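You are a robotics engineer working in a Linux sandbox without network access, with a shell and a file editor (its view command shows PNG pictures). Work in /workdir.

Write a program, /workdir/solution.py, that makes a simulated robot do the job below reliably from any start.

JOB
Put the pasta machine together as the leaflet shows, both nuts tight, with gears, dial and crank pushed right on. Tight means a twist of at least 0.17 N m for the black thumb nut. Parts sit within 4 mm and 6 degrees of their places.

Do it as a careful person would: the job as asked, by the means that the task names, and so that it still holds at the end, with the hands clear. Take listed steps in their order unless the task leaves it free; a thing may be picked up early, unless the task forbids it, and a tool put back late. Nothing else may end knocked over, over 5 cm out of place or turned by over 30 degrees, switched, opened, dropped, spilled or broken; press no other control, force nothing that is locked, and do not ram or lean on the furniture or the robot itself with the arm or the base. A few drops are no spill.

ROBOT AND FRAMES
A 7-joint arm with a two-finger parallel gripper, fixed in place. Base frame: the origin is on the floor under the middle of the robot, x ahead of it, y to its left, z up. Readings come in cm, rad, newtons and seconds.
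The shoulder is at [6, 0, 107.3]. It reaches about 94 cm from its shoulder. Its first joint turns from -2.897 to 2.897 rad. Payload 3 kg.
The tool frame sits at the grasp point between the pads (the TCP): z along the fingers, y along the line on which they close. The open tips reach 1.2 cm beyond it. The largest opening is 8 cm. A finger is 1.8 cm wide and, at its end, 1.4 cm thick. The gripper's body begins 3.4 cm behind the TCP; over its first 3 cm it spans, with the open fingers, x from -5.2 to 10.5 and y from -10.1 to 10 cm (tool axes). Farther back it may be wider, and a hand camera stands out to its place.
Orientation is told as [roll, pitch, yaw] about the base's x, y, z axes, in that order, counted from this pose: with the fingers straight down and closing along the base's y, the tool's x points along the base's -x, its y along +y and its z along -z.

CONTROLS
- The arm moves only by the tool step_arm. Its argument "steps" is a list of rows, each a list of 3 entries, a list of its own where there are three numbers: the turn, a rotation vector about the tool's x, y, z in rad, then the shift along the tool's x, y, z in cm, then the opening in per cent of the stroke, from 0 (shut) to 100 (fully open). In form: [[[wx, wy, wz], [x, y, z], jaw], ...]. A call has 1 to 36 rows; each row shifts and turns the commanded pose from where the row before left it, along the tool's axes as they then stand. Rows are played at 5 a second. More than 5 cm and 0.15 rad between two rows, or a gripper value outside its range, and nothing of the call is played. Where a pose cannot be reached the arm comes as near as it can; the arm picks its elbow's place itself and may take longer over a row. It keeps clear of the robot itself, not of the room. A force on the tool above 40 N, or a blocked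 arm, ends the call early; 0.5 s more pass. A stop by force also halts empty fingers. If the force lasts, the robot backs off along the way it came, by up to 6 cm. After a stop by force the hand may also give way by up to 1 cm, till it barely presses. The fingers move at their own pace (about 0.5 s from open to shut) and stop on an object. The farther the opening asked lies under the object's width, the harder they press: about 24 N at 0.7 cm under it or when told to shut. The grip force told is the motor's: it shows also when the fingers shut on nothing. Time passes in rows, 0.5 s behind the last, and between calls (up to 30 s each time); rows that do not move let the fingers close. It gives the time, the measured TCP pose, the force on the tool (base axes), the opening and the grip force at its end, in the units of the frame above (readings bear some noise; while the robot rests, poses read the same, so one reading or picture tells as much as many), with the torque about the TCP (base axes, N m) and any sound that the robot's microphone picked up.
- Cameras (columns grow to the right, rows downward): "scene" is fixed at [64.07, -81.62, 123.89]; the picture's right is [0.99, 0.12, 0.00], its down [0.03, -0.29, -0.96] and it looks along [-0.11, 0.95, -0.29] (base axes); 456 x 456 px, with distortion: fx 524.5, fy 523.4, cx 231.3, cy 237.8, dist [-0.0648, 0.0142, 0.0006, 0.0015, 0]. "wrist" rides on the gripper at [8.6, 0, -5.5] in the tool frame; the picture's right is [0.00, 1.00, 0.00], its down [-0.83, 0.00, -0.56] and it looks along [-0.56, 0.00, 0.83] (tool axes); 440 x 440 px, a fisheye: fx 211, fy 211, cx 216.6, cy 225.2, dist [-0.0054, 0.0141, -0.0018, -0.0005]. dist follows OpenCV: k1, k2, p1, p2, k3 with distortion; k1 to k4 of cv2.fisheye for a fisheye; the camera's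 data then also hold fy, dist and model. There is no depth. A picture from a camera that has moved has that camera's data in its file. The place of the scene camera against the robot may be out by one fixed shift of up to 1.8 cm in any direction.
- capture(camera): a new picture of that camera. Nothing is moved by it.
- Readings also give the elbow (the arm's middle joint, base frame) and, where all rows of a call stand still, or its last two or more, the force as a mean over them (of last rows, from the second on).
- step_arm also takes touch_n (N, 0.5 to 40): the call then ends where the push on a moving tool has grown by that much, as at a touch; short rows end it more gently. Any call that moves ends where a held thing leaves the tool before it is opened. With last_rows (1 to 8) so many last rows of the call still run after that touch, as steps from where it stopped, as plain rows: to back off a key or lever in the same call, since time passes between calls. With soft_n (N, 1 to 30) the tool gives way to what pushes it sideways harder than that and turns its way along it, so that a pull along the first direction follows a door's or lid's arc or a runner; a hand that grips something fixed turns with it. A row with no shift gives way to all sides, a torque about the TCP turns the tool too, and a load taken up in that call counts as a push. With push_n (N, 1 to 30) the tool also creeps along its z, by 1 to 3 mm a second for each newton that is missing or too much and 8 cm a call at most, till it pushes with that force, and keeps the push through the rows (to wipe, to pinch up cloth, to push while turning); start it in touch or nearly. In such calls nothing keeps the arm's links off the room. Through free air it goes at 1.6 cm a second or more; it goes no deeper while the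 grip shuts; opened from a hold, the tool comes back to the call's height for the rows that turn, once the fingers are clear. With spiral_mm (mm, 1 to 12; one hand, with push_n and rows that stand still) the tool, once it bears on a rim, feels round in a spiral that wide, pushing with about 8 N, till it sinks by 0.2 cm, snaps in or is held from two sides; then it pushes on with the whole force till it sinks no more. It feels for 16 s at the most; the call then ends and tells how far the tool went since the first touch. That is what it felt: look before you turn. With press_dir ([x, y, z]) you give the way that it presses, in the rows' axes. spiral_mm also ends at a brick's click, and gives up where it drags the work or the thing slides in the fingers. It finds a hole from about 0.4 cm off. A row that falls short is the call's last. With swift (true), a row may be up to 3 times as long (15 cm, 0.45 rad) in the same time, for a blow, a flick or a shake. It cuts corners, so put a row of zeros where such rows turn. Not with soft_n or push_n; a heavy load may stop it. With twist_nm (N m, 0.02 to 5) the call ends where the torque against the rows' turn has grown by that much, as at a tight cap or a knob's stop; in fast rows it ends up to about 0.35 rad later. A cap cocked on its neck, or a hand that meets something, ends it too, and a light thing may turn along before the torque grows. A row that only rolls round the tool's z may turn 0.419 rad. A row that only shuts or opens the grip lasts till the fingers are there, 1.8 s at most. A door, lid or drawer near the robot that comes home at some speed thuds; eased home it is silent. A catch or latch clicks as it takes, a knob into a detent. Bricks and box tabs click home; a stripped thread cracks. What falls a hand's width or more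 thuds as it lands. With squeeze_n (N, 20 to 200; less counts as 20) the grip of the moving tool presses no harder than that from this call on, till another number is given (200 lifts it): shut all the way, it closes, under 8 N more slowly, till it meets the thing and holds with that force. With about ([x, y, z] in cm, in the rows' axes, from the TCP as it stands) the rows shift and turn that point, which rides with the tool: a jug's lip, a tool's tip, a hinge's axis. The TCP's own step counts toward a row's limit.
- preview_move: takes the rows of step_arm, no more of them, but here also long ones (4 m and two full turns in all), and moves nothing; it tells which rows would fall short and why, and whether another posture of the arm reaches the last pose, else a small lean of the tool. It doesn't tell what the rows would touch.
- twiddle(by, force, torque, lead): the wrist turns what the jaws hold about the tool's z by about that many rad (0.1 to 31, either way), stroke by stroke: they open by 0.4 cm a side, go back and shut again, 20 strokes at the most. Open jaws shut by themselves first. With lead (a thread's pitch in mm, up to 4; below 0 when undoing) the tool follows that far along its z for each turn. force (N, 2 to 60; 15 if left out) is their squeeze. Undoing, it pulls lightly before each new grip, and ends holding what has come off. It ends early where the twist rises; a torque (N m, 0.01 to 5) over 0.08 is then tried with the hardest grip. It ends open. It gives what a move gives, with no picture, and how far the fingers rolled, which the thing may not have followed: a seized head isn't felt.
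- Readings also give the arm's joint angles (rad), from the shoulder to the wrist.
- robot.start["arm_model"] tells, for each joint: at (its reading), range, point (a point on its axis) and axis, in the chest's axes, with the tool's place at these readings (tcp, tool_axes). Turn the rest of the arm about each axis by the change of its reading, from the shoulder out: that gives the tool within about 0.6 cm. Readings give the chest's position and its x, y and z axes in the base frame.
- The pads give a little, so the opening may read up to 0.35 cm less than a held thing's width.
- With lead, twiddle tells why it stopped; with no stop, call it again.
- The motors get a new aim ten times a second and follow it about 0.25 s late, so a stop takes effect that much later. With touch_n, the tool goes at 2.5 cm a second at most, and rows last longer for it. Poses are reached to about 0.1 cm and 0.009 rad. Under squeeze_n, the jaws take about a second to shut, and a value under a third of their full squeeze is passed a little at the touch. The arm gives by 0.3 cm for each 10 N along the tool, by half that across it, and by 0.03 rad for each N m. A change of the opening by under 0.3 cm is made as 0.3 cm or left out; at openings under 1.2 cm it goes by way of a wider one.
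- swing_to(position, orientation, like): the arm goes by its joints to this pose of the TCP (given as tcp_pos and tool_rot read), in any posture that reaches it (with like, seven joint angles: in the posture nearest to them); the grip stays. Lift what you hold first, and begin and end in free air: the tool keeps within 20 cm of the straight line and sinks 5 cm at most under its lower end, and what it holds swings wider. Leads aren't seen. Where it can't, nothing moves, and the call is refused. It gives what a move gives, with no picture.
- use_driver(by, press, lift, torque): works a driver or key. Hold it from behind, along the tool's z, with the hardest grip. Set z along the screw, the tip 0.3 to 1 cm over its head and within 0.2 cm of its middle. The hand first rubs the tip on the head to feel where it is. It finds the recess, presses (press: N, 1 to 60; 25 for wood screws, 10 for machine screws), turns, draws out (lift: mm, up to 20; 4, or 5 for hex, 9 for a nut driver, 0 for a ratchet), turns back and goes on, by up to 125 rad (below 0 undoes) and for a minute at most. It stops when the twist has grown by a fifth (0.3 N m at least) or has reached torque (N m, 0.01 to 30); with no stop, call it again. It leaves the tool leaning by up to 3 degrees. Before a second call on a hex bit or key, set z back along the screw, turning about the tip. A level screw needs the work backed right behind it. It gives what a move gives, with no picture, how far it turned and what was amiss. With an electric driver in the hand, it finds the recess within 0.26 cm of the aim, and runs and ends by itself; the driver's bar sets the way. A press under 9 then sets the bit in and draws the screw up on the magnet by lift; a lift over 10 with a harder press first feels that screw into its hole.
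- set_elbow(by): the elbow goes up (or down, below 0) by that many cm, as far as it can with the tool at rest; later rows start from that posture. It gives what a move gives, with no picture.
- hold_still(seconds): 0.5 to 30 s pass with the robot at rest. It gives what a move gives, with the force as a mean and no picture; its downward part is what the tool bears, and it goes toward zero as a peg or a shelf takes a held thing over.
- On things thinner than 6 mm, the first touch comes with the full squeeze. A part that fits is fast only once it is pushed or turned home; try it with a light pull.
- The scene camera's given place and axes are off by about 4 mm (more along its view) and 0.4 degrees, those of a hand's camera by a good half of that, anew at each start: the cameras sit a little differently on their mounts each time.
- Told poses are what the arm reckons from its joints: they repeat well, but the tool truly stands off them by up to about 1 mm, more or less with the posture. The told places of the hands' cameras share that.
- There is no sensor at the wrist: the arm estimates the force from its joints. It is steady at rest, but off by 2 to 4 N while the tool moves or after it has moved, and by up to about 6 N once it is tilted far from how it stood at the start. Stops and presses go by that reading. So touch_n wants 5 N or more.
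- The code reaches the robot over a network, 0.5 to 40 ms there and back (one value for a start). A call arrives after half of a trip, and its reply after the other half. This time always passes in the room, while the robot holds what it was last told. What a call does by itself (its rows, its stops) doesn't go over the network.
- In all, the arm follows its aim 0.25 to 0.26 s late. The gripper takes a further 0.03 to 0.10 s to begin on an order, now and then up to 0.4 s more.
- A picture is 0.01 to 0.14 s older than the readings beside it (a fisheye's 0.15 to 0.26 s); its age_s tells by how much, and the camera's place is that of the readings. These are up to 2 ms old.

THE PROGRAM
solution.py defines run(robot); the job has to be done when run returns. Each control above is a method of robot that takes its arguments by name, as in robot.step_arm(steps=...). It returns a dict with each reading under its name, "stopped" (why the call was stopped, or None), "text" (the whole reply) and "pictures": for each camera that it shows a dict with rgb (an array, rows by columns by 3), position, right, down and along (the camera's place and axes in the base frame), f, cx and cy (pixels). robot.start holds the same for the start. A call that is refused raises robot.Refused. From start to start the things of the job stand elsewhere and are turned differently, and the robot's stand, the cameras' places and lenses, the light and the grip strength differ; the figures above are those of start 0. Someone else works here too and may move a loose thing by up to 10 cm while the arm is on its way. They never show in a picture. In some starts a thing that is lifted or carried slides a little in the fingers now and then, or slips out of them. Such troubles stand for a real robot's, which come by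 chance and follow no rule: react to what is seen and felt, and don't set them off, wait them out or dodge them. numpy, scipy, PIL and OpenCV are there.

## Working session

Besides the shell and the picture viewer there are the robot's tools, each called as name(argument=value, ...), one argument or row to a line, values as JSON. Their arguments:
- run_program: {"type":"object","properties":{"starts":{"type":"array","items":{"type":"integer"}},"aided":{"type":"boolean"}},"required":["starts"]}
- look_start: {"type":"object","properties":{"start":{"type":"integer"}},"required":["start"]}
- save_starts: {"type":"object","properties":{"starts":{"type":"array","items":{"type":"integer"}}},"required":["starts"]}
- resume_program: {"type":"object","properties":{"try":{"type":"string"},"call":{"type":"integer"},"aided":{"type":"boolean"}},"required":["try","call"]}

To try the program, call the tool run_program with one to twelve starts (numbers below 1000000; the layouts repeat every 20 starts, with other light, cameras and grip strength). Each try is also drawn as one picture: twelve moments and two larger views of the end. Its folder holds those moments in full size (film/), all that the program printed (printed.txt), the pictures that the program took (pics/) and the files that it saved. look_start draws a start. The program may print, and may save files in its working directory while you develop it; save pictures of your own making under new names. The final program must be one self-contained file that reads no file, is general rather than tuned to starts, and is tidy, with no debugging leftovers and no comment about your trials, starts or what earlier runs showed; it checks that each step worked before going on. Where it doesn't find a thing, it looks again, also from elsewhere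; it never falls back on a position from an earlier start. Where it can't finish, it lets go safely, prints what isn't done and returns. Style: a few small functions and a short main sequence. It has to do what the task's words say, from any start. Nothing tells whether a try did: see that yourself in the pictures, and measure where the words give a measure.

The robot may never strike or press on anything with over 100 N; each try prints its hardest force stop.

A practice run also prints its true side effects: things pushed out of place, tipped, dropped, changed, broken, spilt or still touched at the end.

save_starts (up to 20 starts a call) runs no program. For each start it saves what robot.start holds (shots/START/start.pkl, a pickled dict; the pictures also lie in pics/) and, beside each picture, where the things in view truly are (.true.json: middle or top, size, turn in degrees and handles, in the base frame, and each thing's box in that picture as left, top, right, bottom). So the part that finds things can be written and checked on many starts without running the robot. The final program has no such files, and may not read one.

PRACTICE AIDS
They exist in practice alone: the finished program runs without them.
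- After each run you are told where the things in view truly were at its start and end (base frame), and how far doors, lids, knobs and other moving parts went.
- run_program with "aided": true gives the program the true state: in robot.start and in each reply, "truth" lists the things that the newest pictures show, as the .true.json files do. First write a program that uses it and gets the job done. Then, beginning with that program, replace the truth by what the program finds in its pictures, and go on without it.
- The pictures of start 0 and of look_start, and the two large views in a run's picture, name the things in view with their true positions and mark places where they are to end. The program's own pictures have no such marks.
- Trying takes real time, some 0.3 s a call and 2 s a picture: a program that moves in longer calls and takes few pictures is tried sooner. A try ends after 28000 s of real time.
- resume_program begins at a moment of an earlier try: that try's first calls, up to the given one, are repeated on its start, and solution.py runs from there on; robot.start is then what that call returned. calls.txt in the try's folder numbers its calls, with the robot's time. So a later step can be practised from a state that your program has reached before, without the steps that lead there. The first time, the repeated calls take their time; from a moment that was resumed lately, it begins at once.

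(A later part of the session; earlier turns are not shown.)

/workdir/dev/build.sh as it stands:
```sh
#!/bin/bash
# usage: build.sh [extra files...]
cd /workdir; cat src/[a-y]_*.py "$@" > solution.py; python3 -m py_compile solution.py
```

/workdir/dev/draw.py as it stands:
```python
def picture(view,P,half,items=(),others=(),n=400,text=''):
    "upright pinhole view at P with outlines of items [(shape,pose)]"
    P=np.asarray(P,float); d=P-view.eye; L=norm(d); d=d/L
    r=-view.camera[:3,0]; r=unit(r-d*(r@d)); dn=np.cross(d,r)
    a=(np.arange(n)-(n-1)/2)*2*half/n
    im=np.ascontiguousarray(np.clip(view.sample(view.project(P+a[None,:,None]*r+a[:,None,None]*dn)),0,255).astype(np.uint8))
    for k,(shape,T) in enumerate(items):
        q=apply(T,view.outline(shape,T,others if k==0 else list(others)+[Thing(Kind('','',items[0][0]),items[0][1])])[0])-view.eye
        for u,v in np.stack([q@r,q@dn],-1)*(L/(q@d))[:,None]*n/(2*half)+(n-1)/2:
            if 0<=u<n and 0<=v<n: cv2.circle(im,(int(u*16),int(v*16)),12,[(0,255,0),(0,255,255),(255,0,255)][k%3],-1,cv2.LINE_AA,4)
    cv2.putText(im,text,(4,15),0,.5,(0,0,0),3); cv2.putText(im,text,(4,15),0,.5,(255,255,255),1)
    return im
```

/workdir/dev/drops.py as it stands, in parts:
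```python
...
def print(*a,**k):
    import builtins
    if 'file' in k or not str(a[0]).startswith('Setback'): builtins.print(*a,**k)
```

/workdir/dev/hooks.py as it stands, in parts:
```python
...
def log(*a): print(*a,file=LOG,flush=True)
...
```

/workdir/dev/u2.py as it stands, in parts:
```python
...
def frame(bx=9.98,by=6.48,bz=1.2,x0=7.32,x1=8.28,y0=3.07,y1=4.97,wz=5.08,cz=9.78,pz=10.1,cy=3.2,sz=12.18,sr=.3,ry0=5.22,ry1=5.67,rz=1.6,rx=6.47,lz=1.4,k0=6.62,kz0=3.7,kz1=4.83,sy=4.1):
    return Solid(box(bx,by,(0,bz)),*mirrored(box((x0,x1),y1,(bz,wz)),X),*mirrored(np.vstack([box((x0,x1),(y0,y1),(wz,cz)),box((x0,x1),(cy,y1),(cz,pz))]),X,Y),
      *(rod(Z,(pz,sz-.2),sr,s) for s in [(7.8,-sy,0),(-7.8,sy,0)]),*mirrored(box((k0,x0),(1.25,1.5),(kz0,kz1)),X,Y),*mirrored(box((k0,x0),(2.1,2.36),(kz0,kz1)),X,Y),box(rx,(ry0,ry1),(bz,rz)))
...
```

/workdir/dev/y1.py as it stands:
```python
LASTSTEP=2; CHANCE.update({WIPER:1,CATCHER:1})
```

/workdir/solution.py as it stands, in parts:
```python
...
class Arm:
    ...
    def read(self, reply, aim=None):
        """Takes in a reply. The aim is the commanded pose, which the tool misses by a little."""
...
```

run_program(
  starts=[200,201,206,207,216,212],
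  aided=true,
)

```text
start 200: the program ran to its end; ended at 91 s after 32 calls; force stops 0; side effects: none; picture: runs/031_start200/film.png
truly, at the start (base frame, cm): pasta machine frame middle [43.6, 44.3, 80.6], turned -36.0 degrees; lower bearing middle [5.7, 61.2, 76.3], turned -179.0 degrees; upper bearing middle [24.6, 79.1, 76.5], turned 132.0 degrees; roller wiper middle [31.0, 69.1, 76.4], turned -46.0 degrees; pasta roller middle [74.4, 24.2, 76.9], turned -138.0 degrees; brass gear middle [56.2, 18.6, 76.9], turned 127.0 degrees; lower bearing middle [21.2, 47.8, 76.5], turned 69.0 degrees; upper bearing middle [30.5, 58.1, 76.5], turned -46.0 degrees; roller wiper middle [34.6, 72.6, 76.4], turned -46.0 degrees; pasta roller middle [79.0, 28.0, 76.9], turned -138.0 degrees; brass gear middle [60.1, 14.0, 76.9], turned 127.0 degrees; thickness dial middle [13.7, 59.7, 77.2], turned 130.0 degrees; pasta crank middle [19.0, 67.7, 76.9], turned -136.0 degrees; roller cover middle [66.6, 20.3, 76.4], turned -50.0 degrees; feed hopper middle [63.3, 47.7, 77.2], turned -45.0 degrees; flour catcher middle [51.6, 59.4, 76.6], turned -45.0 degrees
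truly, at the end (base frame, cm): pasta machine frame middle [43.6, 44.3, 80.6], turned -36.0 degrees; lower bearing middle [5.7, 61.2, 76.3], turned -179.0 degrees; upper bearing middle [24.6, 79.1, 76.5], turned 132.0 degrees; roller wiper middle [31.0, 69.1, 76.4], turned -46.0 degrees; pasta roller middle [74.4, 24.2, 76.9], turned -138.0 degrees; brass gear middle [56.2, 18.6, 76.9], turned 127.0 degrees; lower bearing middle [21.2, 47.8, 76.5], turned 69.0 degrees; upper bearing middle [30.5, 58.1, 76.5], turned -46.0 degrees; roller wiper middle [34.6, 72.6, 76.4], turned -46.0 degrees; pasta roller middle [79.0, 28.0, 76.9], turned -138.0 degrees; brass gear middle [60.1, 14.0, 76.9], turned 127.0 degrees; thickness dial middle [13.7, 59.7, 77.2], turned 130.0 degrees; pasta crank middle [19.0, 67.7, 76.9], turned -136.0 degrees; roller cover middle [66.6, 20.3, 76.4], turned -50.0 degrees; feed hopper middle [63.3, 47.7, 77.2], turned -45.0 degrees; flour catcher middle [51.6, 59.4, 76.6], turned -45.0 degrees
                                                             ^^
NameError: name 'T0' is not defined

start 201: the program ran to its end; ended at 106 s after 34 calls; force stops 0; side effects: none; picture: runs/031_start201/film.png
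truly, at the start (base frame, cm): pasta machine frame middle [38.0, -26.2, 80.6], turned -147.0 degrees; lower bearing middle [70.9, -2.6, 76.5], turned -39.0 degrees; upper bearing middle [58.2, -8.7, 76.5], turned -131.0 degrees; roller wiper middle [65.6, -12.4, 76.4], turned -131.0 degrees; pasta roller middle [19.4, -54.4, 76.9], turned 138.0 degrees; brass gear middle [11.9, -37.0, 76.9], turned 43.0 degrees; lower bearing middle [59.2, 9.4, 76.5], turned 105.0 degrees; upper bearing middle [54.6, -12.8, 76.5], turned -131.0 degrees; roller wiper middle [69.4, -15.7, 76.4], turned -131.0 degrees; pasta roller middle [23.7, -58.6, 76.9], turned 138.0 degrees; brass gear middle [7.7, -41.3, 76.9], turned 43.0 degrees; thickness dial middle [54.8, 4.1, 77.2], turned 47.0 degrees; pasta crank middle [63.2, -0.6, 76.9], turned 139.0 degrees; roller cover middle [14.6, -47.1, 76.4], turned -134.0 degrees; feed hopper middle [44.2, -45.6, 77.2], turned -135.0 degrees; flour catcher middle [55.9, -34.0, 76.6], turned -135.0 degrees
truly, at the end (base frame, cm): pasta machine frame middle [38.0, -26.2, 80.6], turned -147.0 degrees; lower bearing middle [70.9, -2.6, 76.5], turned -39.0 degrees; upper bearing middle [58.2, -8.7, 76.5], turned -131.0 degrees; roller wiper middle [65.6, -12.4, 76.4], turned -131.0 degrees; pasta roller middle [19.4, -54.4, 76.9], turned 138.0 degrees; brass gear middle [11.9, -37.0, 76.9], turned 43.0 degrees; lower bearing middle [59.2, 9.4, 76.5], turned 105.0 degrees; upper bearing middle [54.6, -12.8, 76.5], turned -131.0 degrees; roller wiper middle [69.4, -15.7, 76.4], turned -131.0 degrees; pasta roller middle [23.7, -58.6, 76.9], turned 138.0 degrees; brass gear middle [7.7, -41.3, 76.9], turned 43.0 degrees; thickness dial middle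 [54.8, 4.1, 77.2], turned 47.0 degrees; pasta crank middle [63.2, -0.6, 76.9], turned 139.0 degrees; roller cover middle [14.6, -47.1, 76.4], turned -134.0 degrees; feed hopper middle [44.2, -45.6, 77.2], turned -135.0 degrees; flour catcher middle [55.9, -34.0, 76.6], turned -135.0 degrees
                                                             ^^
NameError: name 'T0' is not defined

start 206: the program ran to its end; ended at 99 s after 32 calls; force stops 0; side effects: none; picture: runs/031_start206/film.png
truly, at the start (base frame, cm): pasta machine frame middle [52.6, 38.1, 80.6], turned -62.0 degrees; lower bearing middle [37.5, 57.7, 76.5], turned 168.0 degrees; upper bearing middle [31.5, 75.1, 76.5], turned 169.0 degrees; roller wiper middle [40.3, 65.1, 76.4], turned -45.0 degrees; pasta roller middle [82.7, 21.3, 76.9], turned -133.0 degrees; brass gear middle [65.1, 14.1, 76.9], turned 132.0 degrees; lower bearing middle [29.5, 44.6, 76.5], turned -112.0 degrees; upper bearing middle [14.4, 57.9, 76.4], turned 88.0 degrees; roller wiper middle [43.8, 68.6, 76.4], turned -45.0 degrees; pasta roller middle [87.0, 25.5, 76.9], turned -133.0 degrees; brass gear middle [69.4, 9.9, 76.9], turned 132.0 degrees; thickness dial middle [23.1, 55.4, 77.2], turned 130.0 degrees; pasta crank middle [28.3, 63.5, 76.9], turned -135.0 degrees; roller cover middle [75.3, 16.7, 76.4], turned -45.0 degrees; feed hopper middle [73.9, 44.2, 77.2], turned -45.0 degrees; flour catcher middle [62.2, 55.9, 76.6], turned -45.0 degrees
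truly, at the end (base frame, cm): pasta machine frame middle [52.6, 38.1, 80.6], turned -62.0 degrees; lower bearing middle [37.5, 57.7, 76.5], turned 168.0 degrees; upper bearing middle [31.5, 75.1, 76.5], turned 169.0 degrees; roller wiper middle [40.3, 65.1, 76.4], turned -45.0 degrees; pasta roller middle [82.7, 21.3, 76.9], turned -133.0 degrees; brass gear middle [65.1, 14.1, 76.9], turned 132.0 degrees; lower bearing middle [29.5, 44.6, 76.5], turned -112.0 degrees; upper bearing middle [14.4, 57.9, 76.4], turned 88.0 degrees; roller wiper middle [43.8, 68.6, 76.4], turned -45.0 degrees; pasta roller middle [87.0, 25.5, 76.9], turned -133.0 degrees; brass gear middle [69.4, 9.9, 76.9], turned 132.0 degrees; thickness dial middle [23.1, 55.4, 77.2], turned 130.0 degrees; pasta crank middle [28.3, 63.5, 76.9], turned -135.0 degrees; roller cover middle [75.3, 16.7, 76.4], turned -45.0 degrees; feed hopper middle [73.9, 44.2, 77.2], turned -45.0 degrees; flour catcher middle [62.2, 55.9, 76.6], turned -45.0 degrees
                                                             ^^
NameError: name 'T0' is not defined

start 207: the program ran to its end; ended at 103 s after 32 calls; force stops 0; side effects: none; picture: runs/031_start207/film.png
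truly, at the start (base frame, cm): pasta machine frame middle [52.9, 40.0, 80.6], turned -49.0 degrees; lower bearing middle [22.0, 52.7, 76.5], turned 28.0 degrees; upper bearing middle [32.0, 62.3, 76.5], turned -45.0 degrees; roller wiper middle [36.2, 69.3, 76.4], turned -45.0 degrees; pasta roller middle [80.2, 25.7, 76.9], turned -134.0 degrees; brass gear middle [62.6, 18.6, 76.9], turned 131.0 degrees; lower bearing middle [29.1, 51.7, 76.5], turned -45.0 degrees; upper bearing middle [35.8, 58.4, 76.5], turned -45.0 degrees; roller wiper middle [39.8, 72.8, 76.4], turned -45.0 degrees; pasta roller middle [84.5, 29.9, 76.9], turned -134.0 degrees; brass gear middle [66.8, 14.4, 76.9], turned 131.0 degrees; thickness dial middle [19.0, 59.7, 77.2], turned 135.0 degrees; pasta crank middle [24.2, 67.8, 76.9], turned -135.0 degrees; roller cover middle [72.8, 21.1, 76.4], turned -45.0 degrees; feed hopper middle [70.4, 47.7, 77.2], turned -45.0 degrees; flour catcher middle [58.7, 59.4, 76.6], turned -45.0 degrees
truly, at the end (base frame, cm): pasta machine frame middle [52.9, 40.0, 80.6], turned -49.0 degrees; lower bearing middle [22.0, 52.7, 76.5], turned 28.0 degrees; upper bearing middle [32.0, 62.3, 76.5], turned -45.0 degrees; roller wiper middle [36.2, 69.3, 76.4], turned -45.0 degrees; pasta roller middle [80.2, 25.7, 76.9], turned -134.0 degrees; brass gear middle [62.6, 18.6, 76.9], turned 131.0 degrees; lower bearing middle [29.1, 51.7, 76.5], turned -45.0 degrees; upper bearing middle [35.8, 58.4, 76.5], turned -45.0 degrees; roller wiper middle [39.8, 72.8, 76.4], turned -45.0 degrees; pasta roller middle [84.5, 29.9, 76.9], turned -134.0 degrees; brass gear middle [66.8, 14.4, 76.9], turned 131.0 degrees; thickness dial middle [19.0, 59.7, 77.2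], turned 135.0 degrees; pasta crank middle [24.2, 67.8, 76.9], turned -135.0 degrees; roller cover middle [72.8, 21.1, 76.4], turned -45.0 degrees; feed hopper middle [70.4, 47.7, 77.2], turned -45.0 degrees; flour catcher middle [58.7, 59.4, 76.6], turned -45.0 degrees
                                                             ^^
NameError: name 'T0' is not defined

start 216: the program ran to its end; ended at 94 s after 34 calls; force stops 0; side effects: none; picture: runs/031_start216/film.png
truly, at the start (base frame, cm): pasta machine frame middle [52.9, 29.5, 80.6], turned -50.0 degrees; lower bearing middle [11.0, 52.7, 76.5], turned 131.0 degrees; upper bearing middle [26.4, 46.8, 76.5], turned -20.0 degrees; roller wiper middle [31.4, 58.9, 76.4], turned -43.0 degrees; pasta roller middle [75.3, 13.8, 76.9], turned -134.0 degrees; brass gear middle [57.7, 6.6, 76.9], turned 132.0 degrees; lower bearing middle [33.1, 60.5, 76.5], turned 47.0 degrees; upper bearing middle [43.6, 58.1, 76.5], turned 133.0 degrees; roller wiper middle [34.8, 62.6, 76.4], turned -43.0 degrees; pasta roller middle [79.5, 18.0, 76.9], turned -133.0 degrees; brass gear middle [61.9, 2.4, 76.9], turned 132.0 degrees; thickness dial middle [14.5, 48.7, 77.2], turned 134.0 degrees; pasta crank middle [19.4, 57.0, 76.9], turned -133.0 degrees; roller cover middle [67.9, 9.2, 76.4], turned -45.0 degrees; feed hopper middle [66.8, 37.1, 77.2], turned -45.0 degrees; flour catcher middle [55.2, 48.8, 76.6], turned -45.0 degrees
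truly, at the end (base frame, cm): pasta machine frame middle [52.9, 29.5, 80.6], turned -50.0 degrees; lower bearing middle [11.0, 52.7, 76.5], turned 131.0 degrees; upper bearing middle [26.4, 46.8, 76.5], turned -20.0 degrees; roller wiper middle [31.4, 58.9, 76.4], turned -43.0 degrees; pasta roller middle [75.3, 13.8, 76.9], turned -134.0 degrees; brass gear middle [57.7, 6.6, 76.9], turned 132.0 degrees; lower bearing middle [33.1, 60.5, 76.5], turned 47.0 degrees; upper bearing middle [43.6, 58.1, 76.5], turned 133.0 degrees; roller wiper middle [34.8, 62.6, 76.4], turned -43.0 degrees; pasta roller middle [79.5, 18.0, 76.9], turned -133.0 degrees; brass gear middle [61.9, 2.4, 76.9], turned 132.0 degrees; thickness dial middle [14.5, 48.7, 77.2], turned 134.0 degrees; pasta crank middle [19.4, 57.0, 76.9], turned -133.0 degrees; roller cover middle [67.9, 9.2, 76.4], turned -45.0 degrees; feed hopper middle [66.8, 37.1, 77.2], turned -45.0 degrees; flour catcher middle [55.2, 48.8, 76.6], turned -45.0 degrees
                                                             ^^
NameError: name 'T0' is not defined

start 212: the program ran to its end; ended at 111 s after 34 calls; force stops 0; side effects: none; picture: runs/031_start212/film.png
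truly, at the start (base frame, cm): pasta machine frame middle [39.7, 39.4, 80.6], turned -30.0 degrees; lower bearing middle [11.7, 54.5, 76.5], turned -44.0 degrees; upper bearing middle [-2.7, 62.2, 76.5], turned 59.0 degrees; roller wiper middle [22.6, 68.4, 76.4], turned -44.0 degrees; pasta roller middle [65.2, 24.6, 76.9], turned -133.0 degrees; brass gear middle [47.6, 17.4, 76.9], turned 132.0 degrees; lower bearing middle [11.5, 48.7, 76.5], turned -35.0 degrees; upper bearing middle [20.5, 53.3, 76.5], turned -160.0 degrees; roller wiper middle [26.0, 71.9, 76.4], turned -44.0 degrees; pasta roller middle [69.4, 28.8, 76.9], turned -133.0 degrees; brass gear middle [51.8, 13.2, 76.9], turned 132.0 degrees; thickness dial middle [5.4, 58.6, 77.2], turned 133.0 degrees; pasta crank middle [10.5, 66.7, 76.9], turned -134.0 degrees; roller cover middle [57.7, 20.0, 76.4], turned -45.0 degrees; feed hopper middle [56.2, 47.7, 77.2], turned -45.0 degrees; flour catcher middle [44.5, 59.4, 76.6], turned -45.0 degrees
truly, at the end (base frame, cm): pasta machine frame middle [39.7, 39.4, 80.6], turned -30.0 degrees; lower bearing middle [11.7, 54.5, 76.5], turned -44.0 degrees; upper bearing middle [-2.7, 62.2, 76.5], turned 59.0 degrees; roller wiper middle [22.6, 68.4, 76.4], turned -44.0 degrees; pasta roller middle [65.2, 24.6, 76.9], turned -133.0 degrees; brass gear middle [47.6, 17.4, 76.9], turned 132.0 degrees; lower bearing middle [11.5, 48.7, 76.5], turned -35.0 degrees; upper bearing middle [20.5, 53.3, 76.5], turned -160.0 degrees; roller wiper middle [26.0, 71.9, 76.4], turned -44.0 degrees; pasta roller middle [69.4, 28.8, 76.9], turned -133.0 degrees; brass gear middle [51.8, 13.2, 76.9], turned 132.0 degrees; thickness dial middle [5.4, 58.6, 77.2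], turned 133.0 degrees; pasta crank middle [10.5, 66.7, 76.9], turned -134.0 degrees; roller cover middle [57.7, 20.0, 76.4], turned -45.0 degrees; feed hopper middle [56.2, 47.7, 77.2], turned -45.0 degrees; flour catcher middle [44.5, 59.4, 76.6], turned -45.0 degrees
                                                             ^^
NameError: name 'T0' is not defined
```

```bash
cd /workdir; echo 'T0=time.time()' >> dev/drops.py; dev/build.sh dev/draw.py dev/hooks.py dev/drops.py dev/y1.py; python3 -m pyflakes solution.py 2>&1 | head -5; cat > dev/undef.py <<'E'
import sys,dis,builtins,types
src=open('/workdir/solution.py').read(); code=compile(src,'s','exec'); G={}; exec(code,G)
def walk(c):
    for i in dis.get_instructions(c):
        if i.opname=='LOAD_GLOBAL' and i.argval not in G and not hasattr(builtins,i.argval): print('undefined',i.argval,c.co_name)
    for k in c.co_consts:
        if isinstance(k,types.CodeType): walk(k)
walk(code)
E
echo 'cd /tmp; python3 /workdir/dev/undef.py' >> dev/build.sh; dev/build.sh dev/draw.py dev/hooks.py dev/drops.py dev/y1.py; grep -h survey runs/031*/log.txt | cut -c1-330
```

```text
python3.13: No module named pyflakes
undefined RND _arm_drop
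undefined RND _arm_drop
undefined RND _arm_drop
undefined RND _arm_drop
undefined RESUME run
undefined RESUME run
 survey [('flour', 0.88), ('cover', 0.91), ('rolle', 0.76), ('rolle', 0.76), ('hoppe', 0.65), ('dial', 0.91), ('crank', 0.75), ('wiper', 0.89), ('wiper', 0.75), ('gear', 0.79), ('gear', 0.61), ('lower', 0.78), ('lower', 0.74), ('upper', 0.86), ('upper', 0.71), ('thumb', 0.97), ('thumb', 0.97)] 1
 survey [('flour', 0.96), ('cover', 0.91), ('rolle', 0.92), ('rolle', 0.91), ('hoppe', 0.81), ('dial', 0.94), ('crank', 0.87), ('wiper', 1.02), ('wiper', 0.95), ('gear', 0.98), ('gear', 0.94), ('lower', 0.94), ('lower', 0.91), ('upper', 0.9), ('upper', 0.89), ('thumb', 0.97), ('thumb', 0.81)] 1
 survey [('flour', 0.95), ('cover', 0.87), ('rolle', 0.94), ('rolle', 0.87), ('hoppe', 0.78), ('dial', 0.97), ('crank', 0.88), ('wiper', 0.97), ('wiper', 0.94), ('gear', 0.9), ('gear', 0.87), ('lower', 0.85), ('lower', 0.78), ('upper', 0.84), ('upper', 0.88), ('thumb', 0.97), ('thumb', 0.94)] 1
 survey [('flour', 0.95), ('cover', 0.88), ('rolle', 0.93), ('rolle', 0.82), ('hoppe', 0.66), ('dial', 0.93), ('crank', 0.85), ('wiper', 0.85), ('wiper', 0.81), ('gear', 0.89), ('gear', 0.88), ('lower', 0.85), ('lower', 0.79), ('upper', 0.86), ('upper', 0.81), ('thumb', 0.95), ('thumb', 0.91)] 1
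 survey [('flour', 0.9), ('cover', 0.85), ('rolle', 0.81), ('rolle', 0.81), ('hoppe', 0.68), ('dial', 0.78), ('crank', 0.72), ('wiper', 0.81), ('wiper', 0.8), ('gear', 0.74), ('gear', 0.7), ('lower', 0.68), ('lower', 0.64), ('upper', 0.72), ('upper', 0.7), ('thumb', 0.7), ('thumb', 0.69)] 1
 survey [('flour', 0.92), ('cover', 0.89), ('rolle', 0.94), ('rolle', 0.87), ('hoppe', 0.72), ('dial', 0.95), ('crank', 0.86), ('wiper', 0.97), ('wiper', 0.88), ('gear', 0.91), ('gear', 0.91), ('lower', 0.95), ('lower', 0.82), ('upper', 0.9), ('upper', 0.84), ('thumb', 0.96), ('thumb', 0.94)] 1
```

run_program(
  starts=[200,201,207,216],
  aided=true,
)

```text
start 200: the program ran to its end; ended at 520 s after 222 calls; force stops 0; side effects: none; picture: runs/032_start200/film.png
truly, at the start (base frame, cm): pasta machine frame middle [43.6, 44.3, 80.6], turned -36.0 degrees; lower bearing middle [5.7, 61.2, 76.3], turned -179.0 degrees; upper bearing middle [24.6, 79.1, 76.5], turned 132.0 degrees; roller wiper middle [31.0, 69.1, 76.4], turned -46.0 degrees; pasta roller middle [74.4, 24.2, 76.9], turned -138.0 degrees; brass gear middle [56.2, 18.6, 76.9], turned 127.0 degrees; lower bearing middle [21.2, 47.8, 76.5], turned 69.0 degrees; upper bearing middle [30.5, 58.1, 76.5], turned -46.0 degrees; roller wiper middle [34.6, 72.6, 76.4], turned -46.0 degrees; pasta roller middle [79.0, 28.0, 76.9], turned -138.0 degrees; brass gear middle [60.1, 14.0, 76.9], turned 127.0 degrees; thickness dial middle [13.7, 59.7, 77.2], turned 130.0 degrees; pasta crank middle [19.0, 67.7, 76.9], turned -136.0 degrees; roller cover middle [66.6, 20.3, 76.4], turned -50.0 degrees; feed hopper middle [63.3, 47.7, 77.2], turned -45.0 degrees; flour catcher middle [51.6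, 59.4, 76.6], turned -45.0 degrees
truly, at the end (base frame, cm): pasta machine frame middle [43.6, 44.3, 80.6], turned -36.0 degrees; lower bearing middle [5.7, 61.2, 76.3], turned -179.0 degrees; upper bearing middle [24.6, 79.1, 76.5], turned 132.0 degrees; roller wiper middle [44.7, 45.8, 79.4], turned -36.0 degrees; pasta roller middle [74.4, 24.2, 76.9], turned -138.0 degrees; brass gear middle [56.2, 18.6, 76.9], turned 127.0 degrees; lower bearing middle [21.2, 47.8, 76.5], turned 69.0 degrees; upper bearing middle [30.5, 58.1, 76.5], turned -46.0 degrees; roller wiper middle [42.6, 42.9, 79.4], turned -36.0 degrees; pasta roller middle [79.0, 28.0, 76.9], turned -138.0 degrees; brass gear middle [60.1, 14.0, 76.9], turned 127.0 degrees; thickness dial middle [13.7, 59.7, 77.2], turned 130.0 degrees; pasta crank middle [19.0, 67.7, 76.9], turned -136.0 degrees; roller cover middle [66.6, 20.3, 76.4], turned -50.0 degrees; feed hopper middle [63.3, 47.7, 77.2], turned -45.0 degrees; flour catcher middle [43.5, 44.1, 77.0], turned -36.0 degrees
DONE []

start 201: the program ran to its end; ended at 699 s after 283 calls; force stops 2, the hardest at 40 N; side effects: none; picture: runs/032_start201/film.png
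truly, at the start (base frame, cm): pasta machine frame middle [38.0, -26.2, 80.6], turned -147.0 degrees; lower bearing middle [70.9, -2.6, 76.5], turned -39.0 degrees; upper bearing middle [58.2, -8.7, 76.5], turned -131.0 degrees; roller wiper middle [65.6, -12.4, 76.4], turned -131.0 degrees; pasta roller middle [19.4, -54.4, 76.9], turned 138.0 degrees; brass gear middle [11.9, -37.0, 76.9], turned 43.0 degrees; lower bearing middle [59.2, 9.4, 76.5], turned 105.0 degrees; upper bearing middle [54.6, -12.8, 76.5], turned -131.0 degrees; roller wiper middle [69.4, -15.7, 76.4], turned -131.0 degrees; pasta roller middle [23.7, -58.6, 76.9], turned 138.0 degrees; brass gear middle [7.7, -41.3, 76.9], turned 43.0 degrees; thickness dial middle [54.8, 4.1, 77.2], turned 47.0 degrees; pasta crank middle [63.2, -0.6, 76.9], turned 139.0 degrees; roller cover middle [14.6, -47.1, 76.4], turned -134.0 degrees; feed hopper middle [44.2, -45.6, 77.2], turned -135.0 degrees; flour catcher middle [55.9, -34.0, 76.6], turned -135.0 degrees
truly, at the end (base frame, cm): pasta machine frame middle [38.0, -26.2, 80.6], turned -147.0 degrees; lower bearing middle [71.0, -2.7, 76.5], turned -39.0 degrees; upper bearing middle [58.4, -8.8, 76.5], turned -131.0 degrees; roller wiper middle [39.0, -27.7, 79.4], turned -147.0 degrees; pasta roller middle [19.4, -54.4, 76.9], turned 138.0 degrees; brass gear middle [11.9, -37.0, 76.9], turned 43.0 degrees; lower bearing middle [59.3, 9.3, 76.5], turned 105.0 degrees; upper bearing middle [54.8, -13.0, 76.5], turned -131.0 degrees; roller wiper middle [37.0, -24.7, 79.4], turned -147.0 degrees; pasta roller middle [23.7, -58.6, 76.9], turned 138.0 degrees; brass gear middle [7.7, -41.3, 76.9], turned 43.0 degrees; thickness dial middle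 [54.9, 3.9, 77.2], turned -31.0 degrees; pasta crank middle [63.4, -0.7, 76.9], turned 139.0 degrees; roller cover middle [14.6, -47.1, 76.4], turned -134.0 degrees; feed hopper middle [44.2, -45.6, 77.2], turned -135.0 degrees; flour catcher middle [37.9, -26.0, 77.0], turned -147.0 degrees
DONE []

start 207: the program ran to its end; ended at 695 s after 277 calls; force stops 0; side effects: none; picture: runs/032_start207/film.png
truly, at the start (base frame, cm): pasta machine frame middle [52.9, 40.0, 80.6], turned -49.0 degrees; lower bearing middle [22.0, 52.7, 76.5], turned 28.0 degrees; upper bearing middle [32.0, 62.3, 76.5], turned -45.0 degrees; roller wiper middle [36.2, 69.3, 76.4], turned -45.0 degrees; pasta roller middle [80.2, 25.7, 76.9], turned -134.0 degrees; brass gear middle [62.6, 18.6, 76.9], turned 131.0 degrees; lower bearing middle [29.1, 51.7, 76.5], turned -45.0 degrees; upper bearing middle [35.8, 58.4, 76.5], turned -45.0 degrees; roller wiper middle [39.8, 72.8, 76.4], turned -45.0 degrees; pasta roller middle [84.5, 29.9, 76.9], turned -134.0 degrees; brass gear middle [66.8, 14.4, 76.9], turned 131.0 degrees; thickness dial middle [19.0, 59.7, 77.2], turned 135.0 degrees; pasta crank middle [24.2, 67.8, 76.9], turned -135.0 degrees; roller cover middle [72.8, 21.1, 76.4], turned -45.0 degrees; feed hopper middle [70.4, 47.7, 77.2], turned -45.0 degrees; flour catcher middle [58.7, 59.4, 76.6], turned -45.0 degrees
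truly, at the end (base frame, cm): pasta machine frame middle [52.9, 40.0, 80.6], turned -49.0 degrees; lower bearing middle [22.1, 52.9, 76.5], turned 28.0 degrees; upper bearing middle [31.9, 62.1, 76.5], turned -44.0 degrees; roller wiper middle [33.9, 66.8, 75.5], turned -37.0 degrees; pasta roller middle [80.2, 25.7, 76.9], turned -134.0 degrees; brass gear middle [62.6, 18.6, 76.9], turned 131.0 degrees; lower bearing middle [29.3, 51.8, 76.5], turned -45.0 degrees; upper bearing middle [36.0, 58.5, 76.5], turned -45.0 degrees; roller wiper middle [54.2, 41.3, 79.4], turned -49.0 degrees; pasta roller middle [84.5, 29.9, 76.9], turned -134.0 degrees; brass gear middle [66.8, 14.4, 76.9], turned 131.0 degrees; thickness dial middle [19.2, 60.0, 77.2], turned -147.0 degrees; pasta crank middle [24.5, 68.1, 76.9], turned -135.0 degrees; roller cover middle [72.8, 21.1, 76.4], turned -45.0 degrees; feed hopper middle [70.4, 47.7, 77.2], turned -45.0 degrees; flour catcher middle [52.7, 39.8, 77.0], turned -49.0 degrees
DONE [2]

start 216: the program ran to its end; ended at 627 s after 278 calls; force stops 1, the hardest at 40 N; side effects: none; picture: runs/032_start216/film.png
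truly, at the start (base frame, cm): pasta machine frame middle [52.9, 29.5, 80.6], turned -50.0 degrees; lower bearing middle [11.0, 52.7, 76.5], turned 131.0 degrees; upper bearing middle [26.4, 46.8, 76.5], turned -20.0 degrees; roller wiper middle [31.4, 58.9, 76.4], turned -43.0 degrees; pasta roller middle [75.3, 13.8, 76.9], turned -134.0 degrees; brass gear middle [57.7, 6.6, 76.9], turned 132.0 degrees; lower bearing middle [33.1, 60.5, 76.5], turned 47.0 degrees; upper bearing middle [43.6, 58.1, 76.5], turned 133.0 degrees; roller wiper middle [34.8, 62.6, 76.4], turned -43.0 degrees; pasta roller middle [79.5, 18.0, 76.9], turned -133.0 degrees; brass gear middle [61.9, 2.4, 76.9], turned 132.0 degrees; thickness dial middle [14.5, 48.7, 77.2], turned 134.0 degrees; pasta crank middle [19.4, 57.0, 76.9], turned -133.0 degrees; roller cover middle [67.9, 9.2, 76.4], turned -45.0 degrees; feed hopper middle [66.8, 37.1, 77.2], turned -45.0 degrees; flour catcher middle [55.2, 48.8, 76.6], turned -45.0 degrees
truly, at the end (base frame, cm): pasta machine frame middle [52.9, 29.5, 80.6], turned -50.0 degrees; lower bearing middle [11.0, 52.7, 76.5], turned 131.0 degrees; upper bearing middle [26.4, 46.8, 76.5], turned -20.0 degrees; roller wiper middle [51.5, 28.4, 79.4], turned -50.0 degrees; pasta roller middle [75.3, 13.8, 76.9], turned -134.0 degrees; brass gear middle [57.7, 6.6, 76.9], turned 132.0 degrees; lower bearing middle [33.1, 60.5, 76.5], turned 47.0 degrees; upper bearing middle [43.6, 58.1, 76.5], turned 133.0 degrees; roller wiper middle [34.8, 62.6, 76.4], turned -43.0 degrees; pasta roller middle [79.5, 18.0, 76.9], turned -133.0 degrees; brass gear middle [61.9, 2.4, 76.9], turned 132.0 degrees; thickness dial middle [14.4, 48.7, 77.2],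 turned 56.0 degrees; pasta crank middle [19.4, 57.0, 76.9], turned -133.0 degrees; roller cover middle [67.9, 9.2, 76.4], turned -45.0 degrees; feed hopper middle [66.8, 37.1, 77.2], turned -45.0 degrees; flour catcher middle [52.6, 29.3, 77.0], turned -50.0 degrees
DONE [1]
```

```bash
cd /workdir; cat > dev/story.sh <<'E'
#!/bin/bash
# story.sh run [from step] [to step]: events without moves
awk "/^STEP ${2:-0} /,/^STEP $((${3:-99}+1)) /" runs/$1/log.txt | grep -v '^   [0-9].*[0-9]\]$' | grep -v 'CHECKPOINT\|^ track\|^ lacking\|^ plan [a-z]' | sed 's/ q \[.*\]//; s/stopped in row/stop/; s/: the force on the.*//; s/TRUE frame.*|/T/; s/; the commanded.*//; s/  */ /g; s/\[ /[/g' | uniq | cut -c1-150
E
chmod +x dev/story.sh; for s in 200 201 207 216; do echo == $s; dev/story.sh 032_start$s; done; grep -h '40\|force' runs/032_start2{01,16}/log.txt | grep 'stopped' | grep -v ' 8 \[' | cut -c1-200
```

```text
== 200
STEP 0 flour catcher real 259 cpu 119
 locate flour catcher [51.98 59.69 74.96] sc 0.75 tilt 0.0
 DROPPED flour catcher at [0.01 -8.83 11.41]
 SETBACK something is in the way
 locate flour catcher [41.61 41.4 75.96] sc 0.77 tilt 3.0
 65 t195 9 [38.44 37.18 91.49] F [1.9 1.1 -1.8] w 0.88 25.1 
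 68 t201 5 8 [38.55 37.19 81.64] F [0.5 0.8 -1.5] w 0.88 25.1 
 70 t202 3 8 [38.55 37.18 81.6 ] F [-0.3 0.3 -1. ] w 0.88 25.8 
 INSPECT flour catcher off [-0.04 -3.47 0.18] [0.8 -0.2 -0.3] sc 0.58 0.81 [43.71 44.39 74.43] T [0.04 -3.8 2.5 ] y0 t0
 INSPECT flour catcher off [-0.1 -0.07 -0.02] [0. 0.2 -0.1] sc 0.67 0.77 [43.73 44.4 74.43] T [0.04 -0.22 2.5 ] y0 t0
STEP 1 wiper real 412 cpu 163
 locate wiper [31.13 69.09 76.4 ] sc 0.80 tilt 0.0
 DROPPED wiper at [-12. 8.67 14.03]
 SETBACK the held thing left the tool (TEST)
 locate wiper [39.87 58.01 75.99] sc 0.83 tilt 4.0
 113 t297 13 8 [39.12 58.38 80.95] F [1. -1. 0.9] w 1.36 0.1 
 124 t316 3 8 [44.69 45.88 81.93] F [0. -1. -0.1] w 0.34 24.7 
 INSPECT wiper off [0.02 0.03 0.07] [0.5 -0.2 -0.1] sc 0.75 0.79 [43.72 44.41 74.43] T [0.01 1.86 4.9 ] y0 t0
STEP 2 wiper real 495 cpu 169
 133 t334 11 [39.48 65.95 91.46] F [-1.2 -1. 0.8] w 7.99 0.1 
 locate wiper [34.71 72.58 76.39] sc 0.91 tilt 0.0
 DROPPED wiper at [2.4 -1.83 10.01]
 SETBACK the wiper does not sit in the fingers as it should
 152 t374 swing_to [44.54 41.47 95.88] [44.56 41.44 95.88] None
 INSPECT wiper off [0.31 0.1 3.85] [0.6 -0.3 -0.3] sc 0.38 0.78 [43.7 44.4 74.43] T [0.01 1.86 4.9 ] y0 t0; [-0.07 -1.78 4.9 ] y0 t0
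 locate wiper [42.57 43. 79.34] sc 0.70 tilt 0.0
 INSPECT wiper off [-0.5 -0.15 -0.42] [-0. 5.4 -0.3] sc 0.52 0.76 [43.69 44.42 74.43] T [0.01 1.86 4.9 ] y0 t0; [-0.95 -1.93 4.5 ] y-1 t15
 SETBACK the wiper is not seated
 190 t458 8 [55.08 46.68 91.54] F [1.8 0.3 -0.4] w 7.99 0.2 
 INSPECT wiper off [-0.85 -0.19 -0.42] [-0. 5.5 -0.1] sc 0.53 0.79 [43.71 44.39 74.43] T [0.01 1.86 4.9 ] y0 t0; [-0.95 -1.93 4.5 ] y-1 t15
 198 t468 8 [55.09 46.66 91.34] F [0.8 0.8 -1.3] w 7.99 0.0 
 INSPECT wiper off [-0.83 -0.19 -0.42] [-0.1 11. -0.5] sc 0.67 0.73 [43.72 44.39 74.43] T [0.01 1.86 4.9 ] y0 t0; [-0.95 -1.93 4.5 ] y-1 t15
 215 t503 7 8 [42.59 42.89 84.13] F [0.5 -0.9 -0.8] w 1.16 0.0 
 INSPECT wiper off [-0.03 0.05 0.03] [0.3 -0.3 -0.2] sc 0.75 0.79 [43.71 44.41 74.43] T [0.01 1.86 4.9 ] y0 t0; [0.01 -1.72 4.9 ] y0 t0
 221 t515 7 8 [55.16 46.6 95.33] F [-0.8 1.2 -1.2] w 7.96 0.1 
 222 t520 10 25 [55.26 46.6 103.31] F [-0.8 0.9 -1.8] w 7.96 0.1 
DONE []
== 201
STEP 0 flour catcher real 240 cpu 95
 locate flour catcher [55.96 -34.18 75.28] sc 0.94 tilt 0.0
 40 t121 13 8 [54.85 -28.6 80.8 ] F [-1.1 0.6 1.6] w 1.01 0.0 
 DROPPED flour catcher at [-3.28 -8.43 9.44]
 SETBACK the flour catcher does not sit in the fingers as it should
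 57 t152 11 [36. -37.68 92.11] F [0.8 3.1 1.5] w 7.98 0.1 
 locate flour catcher [36.03 -23.32 75.86] sc 0.84 tilt 0.0
 64 t197 12 8 [33.21 -19.01 81.63] F [1.6 0.5 0. ] w 2.18 0.0 
 67 t200 3 8 [33.25 -18.92 77.53] F [3.1 2. -1.7] w 2.18 0.0 
 78 t223 7 8 [33.13 -18.87 81.52] F [-1.7 0.3 -0.6] w 1.48 0.0 
 INSPECT flour catcher off [-0.05 -3.57 -0.09] [-0.3 3.4 -0. ] sc 0.82 0.88 [37.92 -26.18 74.56] T [0.05 -3.97 2.5 ] y0 t0
 83 t236 24 [31.2 -15.33 92.45] F [-0.1 1.7 -1.1] w 0.0 19.5 
 88 t256 22 [36.03 -23.26 91.52] F [-1.6 0. -0.1] w 8.01 0.0 
 INSPECT flour catcher off [-0.06 -0.03 -0.06] [-0.3 3. 0.1] sc 0.72 0.87 [37.94 -26.25 74.56] T [-0.03 -0.22 2.5 ] y0 t0
STEP 1 wiper real 398 cpu 135
 locate wiper [65.57 -12.47 76.39] sc 0.99 tilt 0.0
 98 t277 12 8 [65.58 -12.49 81.61] F [1.9 0.7 1.3] w 1.12 0.0 
 DROPPED wiper at [-19.57 5.26 12.85]
 SETBACK the held thing left the tool (TEST)
 locate wiper [56.66 -18.26 75.5 ] sc 0.82 tilt 90.0
 plan NONE wiper
 put_down [64.68 -11.69 76.39] up [-0. 1. -0.]
 131 t343 6 [64.96 -11.92 90.85] F [0.5 1.3 -1.4] w 3.89 0.1 
 locate wiper [65.02 -11.91 76.39] sc 0.95 tilt 0.0
 154 t395 5 8 [39.1 -27.78 82.33] F [2.7 2.8 0.5] w 0.34 24.0 
 156 t397 3 8 [39.1 -27.78 82.33] F [2.6 2.9 0.6] w 0.34 23.7 
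 INSPECT wiper off [-0.07 0.01 0.08] [0.2 -0. 0.2] sc 0.87 0.91 [37.95 -26.23 74.56] T [-0.02 1.8 4.9 ] y0 t180
STEP 2 wiper real 548 cpu 146
 locate wiper [69.5 -15.88 76.43] sc 0.85 tilt 0.0
 179 t451 5 8 [36.99 -24.64 82.37] F [3.2 -0.7 0.6] w 1.93 0.1 
 180 t452 2 [36.99 -24.64 82.37] F [3.1 -0.7 0.5] w 1.93 0.1 
 181 t453 3 [36.99 -24.64 82.37] F [3.3 -0.9 0.4] w 0.0 17.7 
 DROPPED wiper at [-0.07 -1.83 7.81]
 188 t471 3 8 [37.29 -24.51 82.66] F [1.3 2.1 1.4] w 0.0 0.0 
 SETBACK the wiper does not go in
 INSPECT wiper off [0.24 0.01 2.27] [-0.1 -0.1 -0. ] sc 0.56 0.91 [37.92 -26.24 74.56] T [-0.02 1.8 4.9 ] y0 t180; [0.02 -1.8 4.9 ] y0 t0
 INSPECT wiper off [0.19 0. 2.28] [0.1 -0.3 -0. ] sc 0.62 0.86 [37.91 -26.25 74.56] T [-0.02 1.8 4.9 ] y0 t180; [0.02 -1.8 4.9 ] y0 t0
 230 t576 4 25 [37.07 -24.64 82.95] F [0.9 -0.3 0.3] w 0.0 0.0 
 SETBACK the wiper does not go in
 248 t630 swing_to [36.47 -24.3 95.87] [36.43 -24.26 95.9 ] None
 INSPECT wiper off [0.13 -0.7 2.17] [-0.2 -0.1 -2.4] sc 0.42 0.91 [37.94 -26.24 74.56] T [-0.02 1.8 4.9 ] y0 t180; [0.08 -1.72 4.9 ] y0 t0
 locate wiper [36.93 -24.8 79.46] sc 0.91 tilt 0.0
 264 t662 6 8 [36.98 -24.8 81.27] F [0.7 1.6 1. ] w 1.57 0.0 
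 INSPECT wiper off [-0.07 -0.03 -0.05] [-0.1 0.1 -0.1] sc 0.76 0.91 [37.94 -26.24 74.55] T [-0.02 1.8 4.9 ] y0 t180; [0.02 -1.8 4.9 ] y0 t0
DONE []
== 207
STEP 0 flour catcher real 250 cpu 105
 locate flour catcher [58.99 59.57 75.01] sc 0.85 tilt 0.0
 SETBACK stop 4: the held thing left the tool
 46 t134 7 8 [54.3 56.39 89.76] F [-1.4 -1. 0.4] w 0.6 0.1 
 locate flour catcher [57.08 58.64 74.95] sc 0.85 tilt 0.0
 60 t161 5 [53.22 55.08 77.23] F [-2.6 -1.2 3. ] w 0.88 30.9 
 65 t174 5 8 [46.18 34.24 81.72] F [-3.1 0.9 0.5] w 0.86 30.9 
 INSPECT flour catcher off [-0.07 -3.56 -0.11] [0.7 0. 0.2] sc 0.76 0.84 [52.88 39.95 74.43] T [-0.02 -3.83 2.5 ] y0 t0
 77 t203 5 8 [44.12 32.39 77.74] F [-1.9 -2.2 0.7] w 0.0 24.4 
 INSPECT flour catcher off [-0.05 -0.05 -0.05] [0.3 0.2 0.1] sc 0.76 0.84 [52.91 39.95 74.43] T [0.02 -0.28 2.5 ] y0 t0
STEP 1 wiper real 342 cpu 113
 locate wiper [36.19 69.2 76.39] sc 0.87 tilt 0.0
 DROPPED wiper at [-3.48 3.17 17.8 ]
 SETBACK the held thing left the tool (TEST)
 plan NONE wiper
 SETBACK the wiper is not where it was
 locate wiper [39.69 72.76 76.42] sc 0.81 tilt 0.0
 122 t318 6 8 [41.49 71.05 78.46] F [-1.1 -1.1 2.3] w 1.17 0.1 
 123 t319 3 8 [41.51 71.07 77.68] F [-0.6 -1.7 1.5] w 1.17 0.1 
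 124 t321 5 [41.51 71.07 77.68] F [-0.6 -1.8 1.6] w 0.33 31.4 
 126 t330 30 [55.85 39.25 92.03] F [-3.4 0.5 0.8] w 0.33 31.0 
 134 t348 5 25 [55.83 39.19 83.34] F [-2.5 -1. -0.9] w 0.33 31.1 
 143 t374 17 [50.27 37.76 91.44] F [-1.9 0.7 -0.6] w 8.0 0.1 
 INSPECT wiper off [-0.06 0.02 0.18] [-0.3 -1.4 -0.2] sc 0.82 0.83 [52.88 39.95 74.44] T [-14.87 1.8 2.7 ] y0 t90; [-0.13 1.83 4.9 ] y0 t0
STEP 2 wiper real 520 cpu 148
 166 t407 10 [71.4 -12.66 93.11] F [-1.7 -1.6 1.1] w 8.0 0.1 
 seek [(array([42.76, 54.29, 76.49]), 0.56)]
 plan NONE wiper
 SETBACK the wiper is not where it was
 188 t490 8 [40.82 65.34 92.99] F [-2.6 -2.3 1.2] w 8.0 0.1 
 seek [(array([44.52, 52.32, 77.36]), 0.85)]
 plan NONE wiper
 locate wiper [44.53 52.37 77.29] sc 0.88 tilt 82.0
 plan NONE wiper
 208 t531 3 8 [42.92 54.64 77.34] F [-1.8 -1.8 0.7] w 4.2 0.1 
 209 t532 5 [42.92 54.64 77.35] F [-1.7 -2.1 0.4] w 2.09 30.7 
 DROPPED wiper at [-35.47 5.11 6.03]
 put_down [35.42 68.38 76.38] up [0. 1. -0.]
 SETBACK something is in the way
 plan NONE wiper
 locate wiper [33.89 66.76 75.46] sc 0.85 tilt 82.0
 plan NONE wiper
 SETBACK the wiper can't be set on its edge
 233 t586 7 8 [29.24 70.35 95.65] F [-2.1 -1. -1. ] w 8.0 0.1 
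 plan NONE wiper
 240 t598 9 [28.3 70.65 91.49] F [-4.3 -1.3 1.6] w 8.0 0.0 
 locate wiper [33.88 66.77 75.55] sc 0.80 tilt 83.0
 plan NONE wiper
 SETBACK the wiper can't be set on its edge
 242 t603 5 [28.28 70.65 91.49] F [-4.4 -1.2 1.5] w 8.0 0.0 
 252 t621 13 [17.01 57.97 92.89] F [-2.7 -2. -0.4] w 8.0 0.0 
 seek [(array([33.91, 66.79, 75.41]), 0.71)]
 plan NONE wiper
 locate wiper [33.97 66.89 75.37] sc 0.87 tilt 77.0
 plan NONE wiper
 SETBACK the wiper can't be set on its edge
 FAILED T [-0.13 1.83 4.9 ] y0 t0
DONE [2]
== 216
STEP 0 flour catcher real 281 cpu 133
 locate flour catcher [55.19 49.08 75.26] sc 0.85 tilt 0.0
 40 t113 12 8 [51.42 45.38 81.13] F [-0.2 -2. 0.5] w 2.14 0.1 
 DROPPED flour catcher at [-12.91 9.18 5.53]
 SETBACK the flour catcher does not sit in the fingers as it should
 locate flour catcher [55.1 48.84 75.29] sc 0.96 tilt 0.0
 61 t156 17 [51.43 45.08 90.9 ] F [-1.4 -1.1 -0.4] w 2.18 0.0 
 INSPECT flour catcher off [-0.14 -3.61 0.56] [0.2 1.1 -0.4] sc 0.75 0.92 [52.81 29.56 74.51] T [-0.08 -3.98 2.8 ] y0 t3
 81 t200 13 [43.34 21.53 91.08] F [0.6 -2.4 -0.9] w 0.0 19.5 
 INSPECT flour catcher off [-0.11 -0.14 -0.03] [0. 1. -0.] sc 0.72 0.90 [52.85 29.57 74.51] T [-0.04 -0.36 2.5 ] y0 t0
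STEP 1 wiper real 386 cpu 145
 locate wiper [31.33 58.98 76.36] sc 0.81 tilt 0.0
 103 t258 10 8 [57.45 26.83 84.59] F [0.1 -1.5 0.1] w 1.93 0.0 
 104 t258 2 [57.45 26.83 84.6 ] F [0.2 -1.4 0. ] w 1.93 0.0 
 105 t260 3 [57.45 26.83 84.59] F [0.2 -1.5 0. ] w 0.0 18.2 
 DROPPED wiper at [5.06 1.75 10.08]
 SETBACK the wiper does not sit in the fingers as it should
 107 t261 5 [57.45 26.83 84.59] F [0.1 -1.6 0.2] w 0.6 0.0 
 111 t270 8 [64.56 28.91 91.51] F [1.8 -1.4 -0.6] w 8.0 0.1 
 plan NONE wiper
 INSPECT wiper off [0.05 -0.47 4. ] [-0.3 0.1 -0.1] sc 0.56 0.86 [52.84 29.56 74.51] T [-0.02 1.84 4.9 ] y0 t0
 INSPECT wiper off [0.04 -0.47 4.04] [-0.2 0.1 -0.2] sc 0.49 0.82 [52.84 29.55 74.51] T [-0.02 1.84 4.9 ] y0 t0
 SETBACK the wiper has moved
 plan NONE wiper
 INSPECT wiper off [0.05 -0.39 3.99] [1.1 0.4 0.1] sc 0.58 0.83 [52.84 29.54 74.51] T [-0.02 1.84 4.9 ] y0 t0
 INSPECT wiper off [0.07 -0.35 3.96] [1. 0.4 0.1] sc 0.54 0.86 [52.84 29.56 74.51] T [-0.02 1.84 4.9 ] y0 t0
 SETBACK the wiper does not sit in the fingers as it should
 plan NONE wiper
 INSPECT wiper off [-0.44 0.3 2.53] [-0.1 0.4 -0.1] sc 0.58 0.87 [52.86 29.57 74.51] T [-0.08 1.77 4.9 ] y0 t0
 INSPECT wiper off [-0.42 0.29 2.47] [-0. 0.5 -0.1] sc 0.54 0.87 [52.85 29.56 74.51] T [-0.08 1.77 4.9 ] y0 t0
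 SETBACK the wiper does not sit in the fingers as it should
 INSPECT wiper off [0.08 -0.12 2.27] [0.5 -0.3 -1.3] sc 0.52 0.89 [52.86 29.55 74.5 ] T [-0.02 1.84 4.9 ] y0 t0
 203 t452 8 [50.26 27.28 91.53] F [-0.8 -1.3 0.4] w 8.0 0.1 
 INSPECT wiper off [0.03 -0.18 2.34] [0.7 -0.7 -0.6] sc 0.50 0.90 [52.85 29.56 74.51] T [-0.02 1.84 4.9 ] y0 t0
 SETBACK the wiper does not sit in the fingers as it should
 FAILED T [0.12 1.86 4.9 ] y0 t0
STEP 2 wiper real 637 cpu 162
 INSPECT wiper off [0.15 3.66 2.18] [0. 0.1 -2.9] sc 0.46 0.90 [52.84 29.56 74.51] T [0.12 1.86 4.9 ] y0 t0
 INSPECT wiper off [0.14 3.64 2.19] [0.1 0. -2.8] sc 0.40 0.90 [52.84 29.55 74.51] T [0.12 1.86 4.9 ] y0 t0
 DROPPED wiper at [0.06 -1.83 17.51]
 SETBACK the held thing left the tool (TEST)
 248 t546 25 [50.21 27.29 91.89] F [-1.5 0.1 -0.2] w 8.0 0.1 
 plan NONE wiper
 252 t552 8 [51.45 20.03 91.46] F [-0.6 -1.2 0.5] w 8.0 0.1 
 locate wiper [54.32 30.71 79.42] sc 0.90 tilt 3.0
 274 t618 8 [64.66 28.88 91.54] F [-0.1 -0.9 0.5] w 7.98 0.0 
 INSPECT wiper off [-0.06 0.05 -0.02] [0.4 0.1 0.1] sc 0.82 0.87 [52.85 29.56 74.51] T [-0.06 -1.78 4.9 ] y0 t0
 276 t620 5 [64.64 28.89 91.54] F [-0.3 -0.9 0.3] w 7.98 0.0 
DONE [1]
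   185 t468 3 spiral [ 37.02 -24.49  81.84] F [-0.1  0.9 -0.7] w 0.0 0.0 stopped in row 3: the force on the tool passed its limit at 40 N (the  q [-1.18  0.16  0.47  2.74 -0.03  0.24 -1.26]
   229 t575 3 spiral [ 37.13 -24.66  81.81] F [-0.3  1.3 -0.7] w 0.0 0.1 stopped in row 3: the force on the tool passed its limit at 40 N (the  q [-1.32  0.18  0.57  2.73 -0.2   0.25 -1.14]
   152 t346 3 spiral [54.53 30.88 81.73] F [-1.7 -0.6  0. ] w 0.0 0.0 stopped in row 3: the force on the tool passed its limit at 40 N (the  q [ 0.63  0.49 -0.06  2.12  0.06  0.54 -1.74]
```

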